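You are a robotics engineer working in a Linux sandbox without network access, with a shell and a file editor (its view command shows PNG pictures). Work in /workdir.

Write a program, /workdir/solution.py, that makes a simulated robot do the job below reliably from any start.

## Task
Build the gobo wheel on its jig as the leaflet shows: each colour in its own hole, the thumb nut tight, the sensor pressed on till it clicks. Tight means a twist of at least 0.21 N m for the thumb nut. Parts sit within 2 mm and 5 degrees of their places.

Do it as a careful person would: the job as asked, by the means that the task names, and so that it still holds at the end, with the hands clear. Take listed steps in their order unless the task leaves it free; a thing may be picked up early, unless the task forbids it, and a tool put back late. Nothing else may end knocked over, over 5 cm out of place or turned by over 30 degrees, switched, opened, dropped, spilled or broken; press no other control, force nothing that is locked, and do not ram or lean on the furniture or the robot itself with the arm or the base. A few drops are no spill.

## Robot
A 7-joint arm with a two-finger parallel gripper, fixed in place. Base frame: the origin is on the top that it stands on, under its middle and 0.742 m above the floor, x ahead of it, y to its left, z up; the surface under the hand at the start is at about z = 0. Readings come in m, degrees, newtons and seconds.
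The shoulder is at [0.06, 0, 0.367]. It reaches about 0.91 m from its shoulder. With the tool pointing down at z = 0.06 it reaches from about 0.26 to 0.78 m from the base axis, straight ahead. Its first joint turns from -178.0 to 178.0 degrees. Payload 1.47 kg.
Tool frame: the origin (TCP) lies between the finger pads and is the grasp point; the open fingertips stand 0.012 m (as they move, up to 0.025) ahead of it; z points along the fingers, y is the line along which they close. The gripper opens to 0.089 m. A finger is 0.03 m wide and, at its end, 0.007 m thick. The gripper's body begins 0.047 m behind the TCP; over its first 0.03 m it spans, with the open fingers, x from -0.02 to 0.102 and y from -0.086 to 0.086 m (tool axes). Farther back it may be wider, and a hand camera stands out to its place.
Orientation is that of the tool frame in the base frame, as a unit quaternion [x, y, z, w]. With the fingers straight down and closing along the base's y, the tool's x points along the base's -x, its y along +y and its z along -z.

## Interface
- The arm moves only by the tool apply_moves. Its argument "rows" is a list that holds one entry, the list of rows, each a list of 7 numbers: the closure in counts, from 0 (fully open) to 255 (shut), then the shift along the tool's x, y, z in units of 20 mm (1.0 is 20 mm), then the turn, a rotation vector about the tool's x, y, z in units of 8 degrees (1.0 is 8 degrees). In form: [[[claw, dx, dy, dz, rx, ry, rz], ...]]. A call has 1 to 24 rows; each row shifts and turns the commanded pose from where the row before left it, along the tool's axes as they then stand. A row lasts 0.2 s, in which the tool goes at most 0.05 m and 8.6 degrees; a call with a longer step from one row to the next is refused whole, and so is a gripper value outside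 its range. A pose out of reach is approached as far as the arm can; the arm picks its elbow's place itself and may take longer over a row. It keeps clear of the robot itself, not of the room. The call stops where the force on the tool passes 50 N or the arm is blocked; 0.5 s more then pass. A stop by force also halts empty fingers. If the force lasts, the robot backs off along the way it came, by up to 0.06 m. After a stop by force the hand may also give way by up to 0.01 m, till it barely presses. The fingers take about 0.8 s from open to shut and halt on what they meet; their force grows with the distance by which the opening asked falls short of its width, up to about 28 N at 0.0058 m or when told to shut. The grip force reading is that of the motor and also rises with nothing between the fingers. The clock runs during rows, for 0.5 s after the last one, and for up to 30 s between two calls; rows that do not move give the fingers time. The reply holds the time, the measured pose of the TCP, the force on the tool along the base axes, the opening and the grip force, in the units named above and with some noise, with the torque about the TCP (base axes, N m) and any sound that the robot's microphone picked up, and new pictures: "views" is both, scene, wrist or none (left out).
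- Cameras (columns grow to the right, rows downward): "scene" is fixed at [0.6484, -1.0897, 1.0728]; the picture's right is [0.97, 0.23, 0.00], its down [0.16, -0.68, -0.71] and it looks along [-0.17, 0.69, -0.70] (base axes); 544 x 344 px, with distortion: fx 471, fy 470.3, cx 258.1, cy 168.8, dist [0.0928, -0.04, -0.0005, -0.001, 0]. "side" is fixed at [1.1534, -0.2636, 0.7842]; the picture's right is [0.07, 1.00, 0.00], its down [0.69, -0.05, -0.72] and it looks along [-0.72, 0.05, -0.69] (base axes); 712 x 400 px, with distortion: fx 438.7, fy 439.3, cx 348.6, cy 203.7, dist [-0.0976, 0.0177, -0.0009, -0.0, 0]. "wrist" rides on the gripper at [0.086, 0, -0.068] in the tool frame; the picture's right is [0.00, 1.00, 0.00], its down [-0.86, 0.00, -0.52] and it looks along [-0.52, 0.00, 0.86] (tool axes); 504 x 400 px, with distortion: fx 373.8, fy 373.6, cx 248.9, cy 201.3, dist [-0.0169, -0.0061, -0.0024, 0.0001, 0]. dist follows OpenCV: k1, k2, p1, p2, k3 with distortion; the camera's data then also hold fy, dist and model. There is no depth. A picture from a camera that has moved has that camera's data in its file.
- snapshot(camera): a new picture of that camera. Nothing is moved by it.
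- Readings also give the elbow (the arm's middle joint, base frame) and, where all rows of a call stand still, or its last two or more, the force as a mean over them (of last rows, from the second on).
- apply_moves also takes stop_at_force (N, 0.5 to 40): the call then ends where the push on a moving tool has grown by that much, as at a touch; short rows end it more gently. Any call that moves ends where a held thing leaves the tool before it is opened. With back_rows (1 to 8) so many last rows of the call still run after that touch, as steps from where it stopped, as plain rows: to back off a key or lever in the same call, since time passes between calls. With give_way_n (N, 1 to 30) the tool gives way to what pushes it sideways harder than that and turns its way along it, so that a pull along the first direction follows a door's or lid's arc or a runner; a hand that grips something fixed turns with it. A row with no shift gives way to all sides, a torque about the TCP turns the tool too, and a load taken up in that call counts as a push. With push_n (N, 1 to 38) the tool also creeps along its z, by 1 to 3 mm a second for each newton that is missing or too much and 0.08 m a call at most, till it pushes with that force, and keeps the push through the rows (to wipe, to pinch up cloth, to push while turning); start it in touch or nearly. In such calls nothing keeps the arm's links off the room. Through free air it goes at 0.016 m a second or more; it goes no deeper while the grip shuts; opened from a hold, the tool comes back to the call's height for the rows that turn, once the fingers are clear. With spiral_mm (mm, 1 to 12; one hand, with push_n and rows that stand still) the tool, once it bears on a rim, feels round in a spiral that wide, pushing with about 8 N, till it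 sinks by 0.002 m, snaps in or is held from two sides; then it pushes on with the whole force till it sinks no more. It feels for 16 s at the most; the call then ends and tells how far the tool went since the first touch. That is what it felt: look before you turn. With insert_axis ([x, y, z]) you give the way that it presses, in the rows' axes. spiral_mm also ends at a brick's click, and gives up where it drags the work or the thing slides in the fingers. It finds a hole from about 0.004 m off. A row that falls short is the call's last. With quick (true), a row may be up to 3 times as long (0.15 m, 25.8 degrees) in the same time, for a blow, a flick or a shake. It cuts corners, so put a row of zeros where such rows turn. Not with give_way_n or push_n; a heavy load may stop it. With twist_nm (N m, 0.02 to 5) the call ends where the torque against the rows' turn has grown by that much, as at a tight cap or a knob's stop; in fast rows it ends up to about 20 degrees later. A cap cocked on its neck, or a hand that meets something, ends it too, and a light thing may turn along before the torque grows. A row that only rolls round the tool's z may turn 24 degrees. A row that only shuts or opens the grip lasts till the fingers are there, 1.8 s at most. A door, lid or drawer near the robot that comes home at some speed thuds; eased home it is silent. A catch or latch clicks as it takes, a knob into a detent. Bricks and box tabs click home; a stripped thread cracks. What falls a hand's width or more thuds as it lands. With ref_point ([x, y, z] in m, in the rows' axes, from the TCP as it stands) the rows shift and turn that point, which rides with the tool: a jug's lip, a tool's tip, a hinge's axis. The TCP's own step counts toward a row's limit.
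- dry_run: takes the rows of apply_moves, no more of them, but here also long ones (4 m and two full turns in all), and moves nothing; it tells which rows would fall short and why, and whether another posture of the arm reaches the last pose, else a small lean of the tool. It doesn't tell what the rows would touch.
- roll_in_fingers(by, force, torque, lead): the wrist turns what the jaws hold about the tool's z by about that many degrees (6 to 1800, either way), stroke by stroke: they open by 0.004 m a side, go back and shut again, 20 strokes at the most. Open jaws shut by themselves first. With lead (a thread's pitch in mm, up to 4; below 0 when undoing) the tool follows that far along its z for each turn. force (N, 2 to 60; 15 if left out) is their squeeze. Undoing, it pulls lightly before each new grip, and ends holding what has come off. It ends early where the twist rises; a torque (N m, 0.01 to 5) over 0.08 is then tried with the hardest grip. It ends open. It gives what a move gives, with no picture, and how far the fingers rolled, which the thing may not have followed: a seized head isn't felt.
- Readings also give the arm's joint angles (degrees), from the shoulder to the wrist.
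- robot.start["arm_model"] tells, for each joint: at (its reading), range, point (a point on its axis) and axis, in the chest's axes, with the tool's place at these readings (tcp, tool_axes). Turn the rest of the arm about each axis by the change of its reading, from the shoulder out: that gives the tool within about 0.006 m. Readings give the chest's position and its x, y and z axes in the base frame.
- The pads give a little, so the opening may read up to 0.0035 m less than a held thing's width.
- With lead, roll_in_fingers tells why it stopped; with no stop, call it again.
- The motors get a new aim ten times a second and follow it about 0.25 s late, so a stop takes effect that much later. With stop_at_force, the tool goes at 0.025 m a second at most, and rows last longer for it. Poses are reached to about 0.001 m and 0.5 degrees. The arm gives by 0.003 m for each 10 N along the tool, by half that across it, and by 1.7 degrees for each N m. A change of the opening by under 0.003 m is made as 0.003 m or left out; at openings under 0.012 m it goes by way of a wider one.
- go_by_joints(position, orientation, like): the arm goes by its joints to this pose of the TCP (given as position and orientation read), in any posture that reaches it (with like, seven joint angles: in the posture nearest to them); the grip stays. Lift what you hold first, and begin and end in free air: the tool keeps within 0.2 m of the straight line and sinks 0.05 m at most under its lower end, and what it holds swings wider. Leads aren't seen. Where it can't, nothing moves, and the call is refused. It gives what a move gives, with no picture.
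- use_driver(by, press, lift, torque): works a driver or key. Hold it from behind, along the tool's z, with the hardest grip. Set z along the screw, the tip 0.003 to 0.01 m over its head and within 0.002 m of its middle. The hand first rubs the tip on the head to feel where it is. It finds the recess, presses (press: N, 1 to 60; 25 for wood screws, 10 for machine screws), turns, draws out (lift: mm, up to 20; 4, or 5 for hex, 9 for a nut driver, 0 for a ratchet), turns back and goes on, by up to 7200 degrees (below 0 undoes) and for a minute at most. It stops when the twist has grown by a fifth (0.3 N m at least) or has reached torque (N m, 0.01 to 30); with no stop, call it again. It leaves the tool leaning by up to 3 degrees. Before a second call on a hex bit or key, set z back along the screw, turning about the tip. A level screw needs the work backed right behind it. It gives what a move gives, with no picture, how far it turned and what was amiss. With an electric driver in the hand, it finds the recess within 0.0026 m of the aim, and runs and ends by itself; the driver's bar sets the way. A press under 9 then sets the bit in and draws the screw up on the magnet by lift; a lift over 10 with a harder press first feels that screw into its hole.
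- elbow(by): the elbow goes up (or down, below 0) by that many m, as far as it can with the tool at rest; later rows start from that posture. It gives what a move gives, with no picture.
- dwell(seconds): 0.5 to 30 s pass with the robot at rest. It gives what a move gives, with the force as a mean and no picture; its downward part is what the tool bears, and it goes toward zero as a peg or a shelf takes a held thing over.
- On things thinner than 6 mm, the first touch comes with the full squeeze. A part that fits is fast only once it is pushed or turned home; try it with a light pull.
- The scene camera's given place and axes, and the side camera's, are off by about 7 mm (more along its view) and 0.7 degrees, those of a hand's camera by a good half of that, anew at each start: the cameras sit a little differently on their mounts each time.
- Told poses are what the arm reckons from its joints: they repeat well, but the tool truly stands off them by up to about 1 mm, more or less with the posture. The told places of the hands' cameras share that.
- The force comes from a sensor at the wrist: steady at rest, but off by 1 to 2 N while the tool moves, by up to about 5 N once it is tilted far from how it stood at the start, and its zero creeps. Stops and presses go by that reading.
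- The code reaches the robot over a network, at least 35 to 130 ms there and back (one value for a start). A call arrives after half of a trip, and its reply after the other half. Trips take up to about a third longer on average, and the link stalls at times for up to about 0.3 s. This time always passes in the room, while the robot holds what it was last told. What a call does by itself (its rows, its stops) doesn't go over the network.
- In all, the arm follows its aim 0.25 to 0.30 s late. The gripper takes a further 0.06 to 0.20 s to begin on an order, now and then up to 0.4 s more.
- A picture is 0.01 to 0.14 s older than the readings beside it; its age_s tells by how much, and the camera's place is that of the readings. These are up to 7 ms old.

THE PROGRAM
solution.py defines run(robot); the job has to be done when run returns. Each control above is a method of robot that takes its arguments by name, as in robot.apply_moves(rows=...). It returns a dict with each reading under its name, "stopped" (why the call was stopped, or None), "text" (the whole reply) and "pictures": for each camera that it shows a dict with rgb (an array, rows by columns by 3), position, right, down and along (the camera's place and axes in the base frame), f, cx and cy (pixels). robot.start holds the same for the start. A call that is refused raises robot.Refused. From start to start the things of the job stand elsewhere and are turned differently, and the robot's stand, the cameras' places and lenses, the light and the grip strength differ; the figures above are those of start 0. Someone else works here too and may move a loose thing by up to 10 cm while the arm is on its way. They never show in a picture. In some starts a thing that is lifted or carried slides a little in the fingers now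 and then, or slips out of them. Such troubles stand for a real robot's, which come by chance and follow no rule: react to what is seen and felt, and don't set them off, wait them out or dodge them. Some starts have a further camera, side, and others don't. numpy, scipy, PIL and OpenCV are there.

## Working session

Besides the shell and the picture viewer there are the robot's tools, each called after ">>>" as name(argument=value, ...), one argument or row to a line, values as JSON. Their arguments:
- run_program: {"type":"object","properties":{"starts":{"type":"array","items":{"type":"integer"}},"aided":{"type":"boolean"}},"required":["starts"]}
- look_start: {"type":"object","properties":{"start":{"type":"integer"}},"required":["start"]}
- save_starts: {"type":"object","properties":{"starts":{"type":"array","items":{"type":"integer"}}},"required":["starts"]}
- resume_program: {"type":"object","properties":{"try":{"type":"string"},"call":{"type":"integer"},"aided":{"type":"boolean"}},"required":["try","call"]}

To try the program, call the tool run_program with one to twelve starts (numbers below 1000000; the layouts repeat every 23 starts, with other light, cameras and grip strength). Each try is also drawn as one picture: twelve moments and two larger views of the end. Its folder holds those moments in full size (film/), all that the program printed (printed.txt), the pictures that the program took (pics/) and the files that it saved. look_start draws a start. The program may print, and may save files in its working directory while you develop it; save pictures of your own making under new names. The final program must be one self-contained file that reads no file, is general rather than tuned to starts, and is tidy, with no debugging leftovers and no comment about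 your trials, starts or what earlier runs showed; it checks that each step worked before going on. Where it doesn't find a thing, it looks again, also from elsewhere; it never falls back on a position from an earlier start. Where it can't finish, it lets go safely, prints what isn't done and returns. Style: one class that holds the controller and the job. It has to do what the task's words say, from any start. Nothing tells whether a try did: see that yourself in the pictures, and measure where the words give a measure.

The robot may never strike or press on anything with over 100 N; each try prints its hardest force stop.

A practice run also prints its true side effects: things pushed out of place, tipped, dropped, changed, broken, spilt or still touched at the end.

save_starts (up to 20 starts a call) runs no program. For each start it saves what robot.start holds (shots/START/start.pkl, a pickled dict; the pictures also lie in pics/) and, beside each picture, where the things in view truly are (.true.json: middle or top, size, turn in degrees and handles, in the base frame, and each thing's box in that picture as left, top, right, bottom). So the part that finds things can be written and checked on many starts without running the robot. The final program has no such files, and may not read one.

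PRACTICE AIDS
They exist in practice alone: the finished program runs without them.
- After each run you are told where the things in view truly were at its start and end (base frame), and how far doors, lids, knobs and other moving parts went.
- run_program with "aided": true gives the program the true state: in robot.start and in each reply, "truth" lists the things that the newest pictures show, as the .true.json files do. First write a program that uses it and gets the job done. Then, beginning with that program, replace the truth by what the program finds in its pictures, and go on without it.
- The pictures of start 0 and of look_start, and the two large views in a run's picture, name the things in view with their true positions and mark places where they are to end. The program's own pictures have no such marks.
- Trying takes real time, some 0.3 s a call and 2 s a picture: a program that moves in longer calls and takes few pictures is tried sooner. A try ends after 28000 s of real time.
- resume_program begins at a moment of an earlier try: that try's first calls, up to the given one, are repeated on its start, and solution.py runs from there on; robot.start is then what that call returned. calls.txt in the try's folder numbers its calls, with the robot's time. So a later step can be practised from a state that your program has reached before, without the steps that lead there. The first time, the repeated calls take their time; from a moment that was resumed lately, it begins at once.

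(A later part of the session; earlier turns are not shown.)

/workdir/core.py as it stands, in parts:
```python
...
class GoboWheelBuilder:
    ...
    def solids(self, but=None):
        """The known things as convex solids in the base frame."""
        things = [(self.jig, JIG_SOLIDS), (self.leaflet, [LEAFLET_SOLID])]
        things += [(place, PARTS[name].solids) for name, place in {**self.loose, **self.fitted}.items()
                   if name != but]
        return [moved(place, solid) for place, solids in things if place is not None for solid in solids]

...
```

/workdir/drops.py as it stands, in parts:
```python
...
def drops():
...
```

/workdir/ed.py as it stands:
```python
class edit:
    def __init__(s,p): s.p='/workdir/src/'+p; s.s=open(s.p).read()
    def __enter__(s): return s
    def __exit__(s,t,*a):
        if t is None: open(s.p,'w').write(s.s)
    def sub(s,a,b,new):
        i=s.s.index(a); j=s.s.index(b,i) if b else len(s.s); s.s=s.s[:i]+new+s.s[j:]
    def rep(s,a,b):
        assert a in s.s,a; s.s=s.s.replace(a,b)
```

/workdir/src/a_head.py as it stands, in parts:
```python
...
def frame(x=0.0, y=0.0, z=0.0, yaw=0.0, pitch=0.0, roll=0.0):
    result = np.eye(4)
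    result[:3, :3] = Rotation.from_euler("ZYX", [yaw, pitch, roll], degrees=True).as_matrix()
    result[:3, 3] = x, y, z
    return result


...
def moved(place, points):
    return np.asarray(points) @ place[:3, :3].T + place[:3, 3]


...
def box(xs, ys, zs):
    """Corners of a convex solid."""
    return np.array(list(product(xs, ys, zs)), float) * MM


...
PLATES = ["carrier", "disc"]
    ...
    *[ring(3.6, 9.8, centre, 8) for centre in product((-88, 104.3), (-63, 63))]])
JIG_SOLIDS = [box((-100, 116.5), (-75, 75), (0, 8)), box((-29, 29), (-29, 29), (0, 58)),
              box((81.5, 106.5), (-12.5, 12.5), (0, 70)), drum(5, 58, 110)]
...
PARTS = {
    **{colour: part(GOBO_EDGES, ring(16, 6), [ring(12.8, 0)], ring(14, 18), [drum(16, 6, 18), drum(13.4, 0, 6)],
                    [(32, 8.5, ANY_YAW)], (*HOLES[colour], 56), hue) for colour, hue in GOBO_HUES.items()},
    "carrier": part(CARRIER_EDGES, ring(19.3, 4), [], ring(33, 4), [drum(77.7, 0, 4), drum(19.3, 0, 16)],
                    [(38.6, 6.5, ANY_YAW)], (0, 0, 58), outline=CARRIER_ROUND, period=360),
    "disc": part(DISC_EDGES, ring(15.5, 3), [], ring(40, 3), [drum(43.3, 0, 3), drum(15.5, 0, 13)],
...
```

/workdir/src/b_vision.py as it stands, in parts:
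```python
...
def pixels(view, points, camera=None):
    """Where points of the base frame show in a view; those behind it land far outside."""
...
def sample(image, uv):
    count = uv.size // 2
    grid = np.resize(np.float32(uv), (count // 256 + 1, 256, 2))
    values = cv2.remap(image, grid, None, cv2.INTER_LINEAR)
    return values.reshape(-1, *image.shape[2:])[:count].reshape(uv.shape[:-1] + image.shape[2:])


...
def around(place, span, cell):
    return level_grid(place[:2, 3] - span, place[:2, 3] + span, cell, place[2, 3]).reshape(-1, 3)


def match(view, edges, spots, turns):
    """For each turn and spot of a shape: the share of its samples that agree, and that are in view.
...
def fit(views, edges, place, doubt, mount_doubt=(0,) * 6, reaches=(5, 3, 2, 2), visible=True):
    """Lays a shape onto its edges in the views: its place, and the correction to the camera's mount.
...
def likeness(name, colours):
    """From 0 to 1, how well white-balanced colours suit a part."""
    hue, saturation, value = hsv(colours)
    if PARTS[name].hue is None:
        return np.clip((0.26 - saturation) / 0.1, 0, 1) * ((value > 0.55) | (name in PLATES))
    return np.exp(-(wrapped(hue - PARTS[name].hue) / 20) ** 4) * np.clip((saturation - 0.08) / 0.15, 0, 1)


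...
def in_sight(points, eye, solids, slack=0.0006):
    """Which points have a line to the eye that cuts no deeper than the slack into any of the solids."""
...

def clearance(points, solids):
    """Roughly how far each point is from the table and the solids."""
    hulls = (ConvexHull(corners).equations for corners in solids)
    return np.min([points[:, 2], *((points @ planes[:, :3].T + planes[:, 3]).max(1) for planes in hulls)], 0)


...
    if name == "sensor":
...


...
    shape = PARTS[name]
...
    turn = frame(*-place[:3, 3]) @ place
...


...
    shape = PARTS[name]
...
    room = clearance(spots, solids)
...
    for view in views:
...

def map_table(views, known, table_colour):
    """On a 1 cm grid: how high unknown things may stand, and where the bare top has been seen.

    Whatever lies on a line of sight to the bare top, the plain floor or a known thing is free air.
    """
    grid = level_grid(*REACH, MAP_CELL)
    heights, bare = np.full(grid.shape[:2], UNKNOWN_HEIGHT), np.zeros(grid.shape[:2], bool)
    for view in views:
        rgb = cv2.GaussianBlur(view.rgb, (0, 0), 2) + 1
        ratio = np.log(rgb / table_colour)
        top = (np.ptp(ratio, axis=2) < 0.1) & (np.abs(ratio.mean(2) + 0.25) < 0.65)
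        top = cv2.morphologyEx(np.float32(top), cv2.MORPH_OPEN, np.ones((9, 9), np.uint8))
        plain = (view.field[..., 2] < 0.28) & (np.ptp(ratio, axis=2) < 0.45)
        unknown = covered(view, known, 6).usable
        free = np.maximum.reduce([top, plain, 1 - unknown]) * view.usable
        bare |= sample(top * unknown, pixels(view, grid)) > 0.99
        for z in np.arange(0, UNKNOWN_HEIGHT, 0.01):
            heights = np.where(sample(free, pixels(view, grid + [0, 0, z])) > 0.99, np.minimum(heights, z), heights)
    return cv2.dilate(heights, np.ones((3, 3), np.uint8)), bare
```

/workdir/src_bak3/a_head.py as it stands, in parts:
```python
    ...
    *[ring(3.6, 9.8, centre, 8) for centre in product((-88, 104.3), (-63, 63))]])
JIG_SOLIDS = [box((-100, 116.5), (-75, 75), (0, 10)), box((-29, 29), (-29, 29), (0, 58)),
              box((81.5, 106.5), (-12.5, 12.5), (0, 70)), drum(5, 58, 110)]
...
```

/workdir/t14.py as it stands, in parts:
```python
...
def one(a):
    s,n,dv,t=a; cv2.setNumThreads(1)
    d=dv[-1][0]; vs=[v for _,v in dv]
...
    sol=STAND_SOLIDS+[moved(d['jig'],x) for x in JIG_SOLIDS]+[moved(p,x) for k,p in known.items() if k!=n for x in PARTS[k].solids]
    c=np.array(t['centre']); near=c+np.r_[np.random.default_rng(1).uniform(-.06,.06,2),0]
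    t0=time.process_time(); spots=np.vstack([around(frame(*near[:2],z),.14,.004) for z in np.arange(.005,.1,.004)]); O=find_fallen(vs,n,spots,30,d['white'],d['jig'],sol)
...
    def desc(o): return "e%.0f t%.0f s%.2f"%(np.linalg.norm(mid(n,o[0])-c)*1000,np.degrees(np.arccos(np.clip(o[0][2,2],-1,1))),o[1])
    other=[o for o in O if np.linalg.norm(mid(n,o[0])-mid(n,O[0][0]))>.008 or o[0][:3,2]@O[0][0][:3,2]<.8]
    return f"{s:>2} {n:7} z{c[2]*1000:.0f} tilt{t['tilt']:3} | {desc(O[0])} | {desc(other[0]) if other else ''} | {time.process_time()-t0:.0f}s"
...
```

```bash
cd /workdir && python3 - <<'P'
from ed import *
with edit('a_head.py') as e:
    e.rep("box((-100, 116.5), (-75, 75), (0, 10))","box((-100, 116.5), (-75, 75), (0, 8))")
with edit('b_vision.py') as e:
    e.sub('def attitudes','def map_table','''def clearance(points, solids):
    """Roughly how far each point is from the table and the solids."""
    hulls = (ConvexHull(corners).equations for corners in solids)
    return np.min([points[:, 2], *((points @ planes[:, :3].T + planes[:, 3]).max(1) for planes in hulls)], 0)


def attitudes(name, step):
    """The turns, about that many degrees apart, in which a part may come to rest."""
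    if name == "sensor":
        lying = [*product((-30, 0, 30), (0, 90, 180, 270)), (90, 0), (-90, 0)]
        return [frame(0, 0, 0, yaw, *each) for each in lying for yaw in range(0, 360, step)]
    step, most = (step // 2, 50) if name in PLATES else (step, 181)
    return [frame(yaw=yaw, pitch=lean) for lean in range(0, most, step)
            for yaw in np.linspace(0, 360, 1 + int(360 / step * np.sin(np.radians(lean))), endpoint=False)]


def comes_to_rest(views, name, place, jig, solids):
    """A fallen part's exact place near a rough one, and how well it shows and rests there."""
    shape = PARTS[name]
    edges = shape.outline if name in PLATES else shape.rims
    for reaches in ((6, 4), (3, 2)):
        own = [moved(place, each) for each in shape.solids]
        visible = np.array([in_sight(moved(place, edges[:, :3]), view.camera[:3, 3], own + solids) for view in views])
        place, _ = fit(views, edges, place, (3, 3, 3, 10, 10, 10 * (name == "sensor")), reaches=reaches, visible=visible)
    turn = frame(*-place[:3, 3]) @ place
    agree, seen = sum((np.ravel(match(view, edges[shown], place[None, :3, 3], [turn])) * shown.sum()
                       for view, shown in zip(views, visible) if shown.any()), np.zeros(2))
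    corners = moved(place, np.vstack(shape.solids))
    sunk = -clearance(corners, [moved(jig, each) for each in JIG_SOLIDS]).min()
    adrift = max(sunk, clearance(corners, solids).min())
    return place, agree / max(seen, len(edges)) - np.clip((adrift - 0.001) / 0.015, 0, 0.25)


def find_fallen(views, name, spots, step, white, jig, solids):
    """Places, the likeliest first, of a part that lies in any attitude with its middle near one of the spots."""
    shape = PARTS[name]
    middle = np.array([0, 0, shape.height / 2])
    room = clearance(spots, solids)
    spots = spots[(room > 0.002) & (room < min(shape.radius, 0.03) + 0.002)]
    clear, tint = [], 0.0
    for view in views:
        uv = pixels(view, spots)
        clear.append(sample(view.usable, uv) * in_sight(spots, view.camera[:3, 3], solids))
        tint += clear[-1] * sample(cv2.GaussianBlur(likeness(name, view.rgb / white), (0, 0), 10), uv)
    likely = tint > 0.15 * np.maximum(np.sum(clear, 0), 2)
    if not likely.any():
        return []
    spots, turns = spots[likely], attitudes(name, step)

    edges = (shape.outline if name in PLATES else shape.rims)[::3] - np.r_[middle, 0, 0, 0]
    agree, seen = np.zeros((2, len(turns), len(spots)))
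    for view, shown in zip(views, clear):
        soft = SimpleNamespace(**{**vars(view), "field": cv2.GaussianBlur(view.field, (0, 0), 2)})
        for k, turn in enumerate(turns):
            eye = (view.camera[:3, 3] - spots.mean(0)) @ turn[:3, :3]
            facing = in_sight(edges[:, :3] + middle, eye, shape.solids)
            share = np.array(match(soft, edges[facing], spots, [turn]))[:, 0] * shown[likely]
            agree[k] += share[0]
            seen[k] += share[1]
    scores, options = agree / np.maximum(seen, 2), []
    axes = np.array([turn[:3, :3] if name == "sensor" else turn[:3, 2:3] for turn in turns])
    for _ in range(30):
        k, spot = np.unravel_index(scores.argmax(), scores.shape)
        options.append(comes_to_rest(views, name, frame(*spots[spot]) @ turns[k] @ frame(*-middle), jig, solids))
        alike = (axes * axes[k]).sum(1).min(1) > np.cos(np.radians(1.5 * step))
        scores[np.ix_(alike, np.linalg.norm(spots - spots[spot], axis=1) < 0.012)] = -1
    return sorted(options, key=lambda option: -option[1])


''')
s=open('t14.py').read()
s=s.replace("O=find_fallen(vs,n,near,.14,d['white'],sol)","spots=np.vstack([around(frame(*near[:2],z),.14,.004) for z in np.arange(.005,.1,.004)]); O=find_fallen(vs,n,spots,30,d['white'],d['jig'],sol)\n    if not O: return f'{s} {n} none'")
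s=s.replace('''"e%.0f t%.0f s%.2f c%.2f"%''','''"e%.0f t%.0f s%.2f"%''').replace(",o[1],o[2])",",o[1])")
s=s.replace("{**d['loose'],**d['fitted']}.items()","known.items()").replace("    sol=","""    known={**d['loose'],**d['fitted']}
    sol=""")
open('t14.py','w').write(s)
P
OMP_NUM_THREADS=1 timeout 570 python3 t14.py
```

```text
 1 carrier z14 tilt  4 | e1 t4 s0.89 | e13 t11 s0.14 | 13s
 1 disc    z7 tilt  0 | e1 t0 s0.75 | e213 t57 s0.41 | 11s
 1 sensor  z11 tilt  0 | e1 t1 s0.66 | e13 t2 s0.54 | 7s
 1 red     z9 tilt180 | e2 t178 s0.70 | e8 t152 s0.60 | 5s
 1 white   z9 tilt  0 | e145 t173 s0.85 | e1 t3 s0.84 | 8s
 1 nut     z15 tilt180 | e2 t8 s0.69 | e0 t176 s0.68 | 5s
10 carrier z20 tilt  9 | e1 t9 s0.84 | e7 t10 s0.31 | 13s
10 disc none
10 sensor  z12 tilt 90 | e0 t90 s0.55 | e13 t90 s0.48 | 7s
10 red     z9 tilt  0 | e1 t1 s0.93 | e119 t151 s0.76 | 5s
10 white   z9 tilt  0 | e1 t1 s0.94 | e1 t178 s0.77 | 8s
10 nut     z7 tilt  0 | e1 t1 s0.90 | e1 t175 s0.63 | 5s
11 carrier z37 tilt 23 | e1 t29 s0.20 | e11 t28 s0.13 | 15s
11 disc    z15 tilt  0 | e1 t0 s0.55 | e105 t6 s0.29 | 16s
11 sensor  z12 tilt 90 | e2 t88 s0.47 | e3 t7 s0.44 | 7s
11 red     z17 tilt  0 | e1 t2 s0.91 | e6 t177 s0.57 | 5s
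11 white   z9 tilt  0 | e1 t4 s0.92 | e198 t150 s0.70 | 8s
11 nut     z7 tilt180 | e1 t15 s0.73 | e1 t176 s0.72 | 4s
 3 white   z9 tilt  0 | e1 t0 s0.94 | e6 t172 s0.83 | 10s
 3 red     z9 tilt180 | e2 t179 s0.74 | e208 t20 s0.59 | 6s
 3 pink    z69 tilt 44 | e1 t45 s0.87 | e93 t159 s0.62 | 6s
 3 blue    z9 tilt  0 | e1 t2 s0.91 | e1 t170 s0.58 | 9s
 3 yellow  z71 tilt  0 | e0 t2 s0.88 | e3 t157 s0.61 | 6s
 3 purple  z9 tilt  0 | e1 t2 s0.88 | e5 t175 s0.48 | 5s
 3 disc    z51 tilt 69 | e144 t46 s0.28 | e109 t46 s0.26 | 13s
 3 collar  z5 tilt  0 | e110 t46 s0.24 | e124 t57 s0.15 | 4s
 3 nut     z7 tilt  0 | e1 t4 s0.84 | e177 t176 s0.75 | 4s
 3 sensor  z12 tilt 90 | e0 t90 s0.66 | e0 t90 s0.62 | 7s
 5 blue    z9 tilt  0 | e3 t1 s0.91 | e7 t179 s0.58 | 5s
 5 yellow  z9 tilt  0 | e2 t2 s0.89 | e7 t176 s0.59 | 5s
 5 purple  z71 tilt180 | e1 t179 s0.72 | e5 t5 s0.60 | 5s
 5 disc    z7 tilt  0 | e2 t1 s0.77 | e160 t46 s0.27 | 14s
 5 collar  z5 tilt  0 | e2 t177 s0.91 | e2 t3 s0.91 | 6s
 5 nut     z7 tilt  0 | e2 t2 s0.87 | e3 t177 s0.60 | 4s
 5 sensor  z11 tilt  0 | e2 t1 s0.63 | e2 t179 s0.50 | 7s
 6 carrier z29 tilt 10 | e0 t10 s0.82 | e10 t3 s0.40 | 14s
 6 disc    z15 tilt  0 | e1 t1 s0.54 | e198 t47 s0.36 | 15s
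6 sensor none
 6 red     z20 tilt  0 | e0 t1 s0.80 | e3 t175 s0.72 | 5s
 6 white   z9 tilt  0 | e1 t3 s0.94 | e135 t2 s0.91 | 9s
 6 nut     z9 tilt 22 | e1 t20 s0.82 | e3 t160 s0.58 | 4s
 8 blue    z14 tilt160 | e1 t160 s0.74 | e5 t15 s0.49 | 8s
 8 purple  z9 tilt  0 | e1 t1 s0.90 | e5 t165 s0.74 | 5s
```

```bash
cd /workdir
grep -h "^nut\|^press" runs/01[23]*/trace.txt runs/01[23]*/printed.txt 2>/dev/null | cut -c1-200 | head -40; grep -n "def find_fallen" src/b_vision.py; git status 2>/dev/null | head -2
```

```text
nut the twist at the wrist rose to the torque asked for 0.129
nut the twist at the wrist rose to the torque asked for 0.1253
press 15 [-9.6, 2.8, 21.0] None 0.0944
press 25 [-11.9, 3.7, 25.6] None 0.0943
press 32 [-14.9, 4.3, 32.7] None 0.0943
press 38 [-17.2, 5.1, 37.5] None 0.0943
nut time_s: 538.5
nut time_s: 588.7
nut time_s: 638.2
nut time_s: 658.5
nut time_s: 615.8
nut time_s: 666.4
nut time_s: 725.1
press 15 [-5.5, 1.8, 15.8] None 0.1096
press 25 [-8.0, 2.7, 22.9] snap 0.1087
nut time_s: 594.9
398:def find_fallen(views, name, spots, step, white, jig, solids):
```

```bash
cd /workdir && grep -h -A16 "^nut time_s" runs/013_start2/trace.txt | cut -c1-260 | tail -42; for f in runs/013_start*/trace.txt; do grep -H "fingers rolled\|^stopped" $f | cut -c1-160; done
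```

```text
mean force: [0.07, 0.36, -0.15]
moment: [-0.04, 0.05, -0.01]
opening: 0.0448
gripper_force: 0.1
joint angles: [-10.9, 4.8, 1.5, 149.6, -0.2, 24.6, 2.4]
elbow: [0.1362, -0.013, 0.6549]
chest position: [0.0002, -0.0, 0.3667]
chest axes: [[1.0, 0.0, 0.0], [0.0, 1.0, 0.0], [0.0, 0.0, 1.0]]
fingers rolled: 720.0
strokes: 6 0.1337
nut time_s: 666.4
position: [0.4294, -0.061, 0.1304]
orientation: [0.995, -0.103, 0.01, -0.004]
contact_force: [0.4, 0.2, -0.6]
mean force: [0.43, 0.16, -0.48]
moment: [-0.02, 0.07, 0.01]
opening: 0.0444
gripper_force: 0.1
joint angles: [-7.4, 5.3, -2.0, 149.9, 1.7, 23.7, 0.8]
elbow: [0.1379, -0.012, 0.654]
chest position: [0.0002, -0.0, 0.3667]
chest axes: [[1.0, 0.0, 0.0], [0.0, 1.0, 0.0], [0.0, 0.0, 1.0]]
fingers rolled: 720.0
strokes: 6 0.1304
   STOPPED the twist at the wrist rose to the torque asked for 725.1
nut time_s: 725.1
position: [0.4291, -0.0608, 0.1269]
orientation: [0.993, -0.117, 0.011, -0.005]
contact_force: [0.2, 0.3, -0.9]
mean force: [0.25, 0.21, -0.65]
moment: [-0.04, 0.02, 0.0]
opening: 0.0444
gripper_force: 0.0
joint angles: [-6.2, 5.9, -3.2, 150.0, 2.3, 22.9, 2.1]
elbow: [0.1409, -0.012, 0.6529]
chest position: [0.0002, -0.0, 0.3667]
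chest axes: [[1.0, 0.0, 0.0], [0.0, 1.0, 0.0], [0.0, 0.0, 1.0]]
fingers rolled: 700.0
strokes: 7
stopped: the twist at the wrist rose to the torque asked for 0.1269
   FIT nut <-0.5 -0.5 0.0 y40.9 t0.0> free <0.5 0.1 1.7 y40.9 t1.4> shows 0.82 0.93
 727.4 sits_right nut <429.2 -60.5 0.0 y-40.9 t0.0> -> True  cpu0.1
runs/013_start0/trace.txt:fingers rolled: 720.0
runs/013_start0/trace.txt:fingers rolled: 720.0
runs/013_start0/trace.txt:fingers rolled: 720.0
runs/013_start0/trace.txt:fingers rolled: 1.0
runs/013_start0/trace.txt:stopped: the twist at the wrist rose to the torque asked for 0.1251
runs/013_start2/trace.txt:fingers rolled: 720.0
runs/013_start2/trace.txt:fingers rolled: 720.0
runs/013_start2/trace.txt:fingers rolled: 700.0
runs/013_start2/trace.txt:stopped: the twist at the wrist rose to the torque asked for 0.1269
runs/013_start7/trace.txt:fingers rolled: 120.0
runs/013_start7/trace.txt:stopped: the grip shut on nothing 0.1377
```

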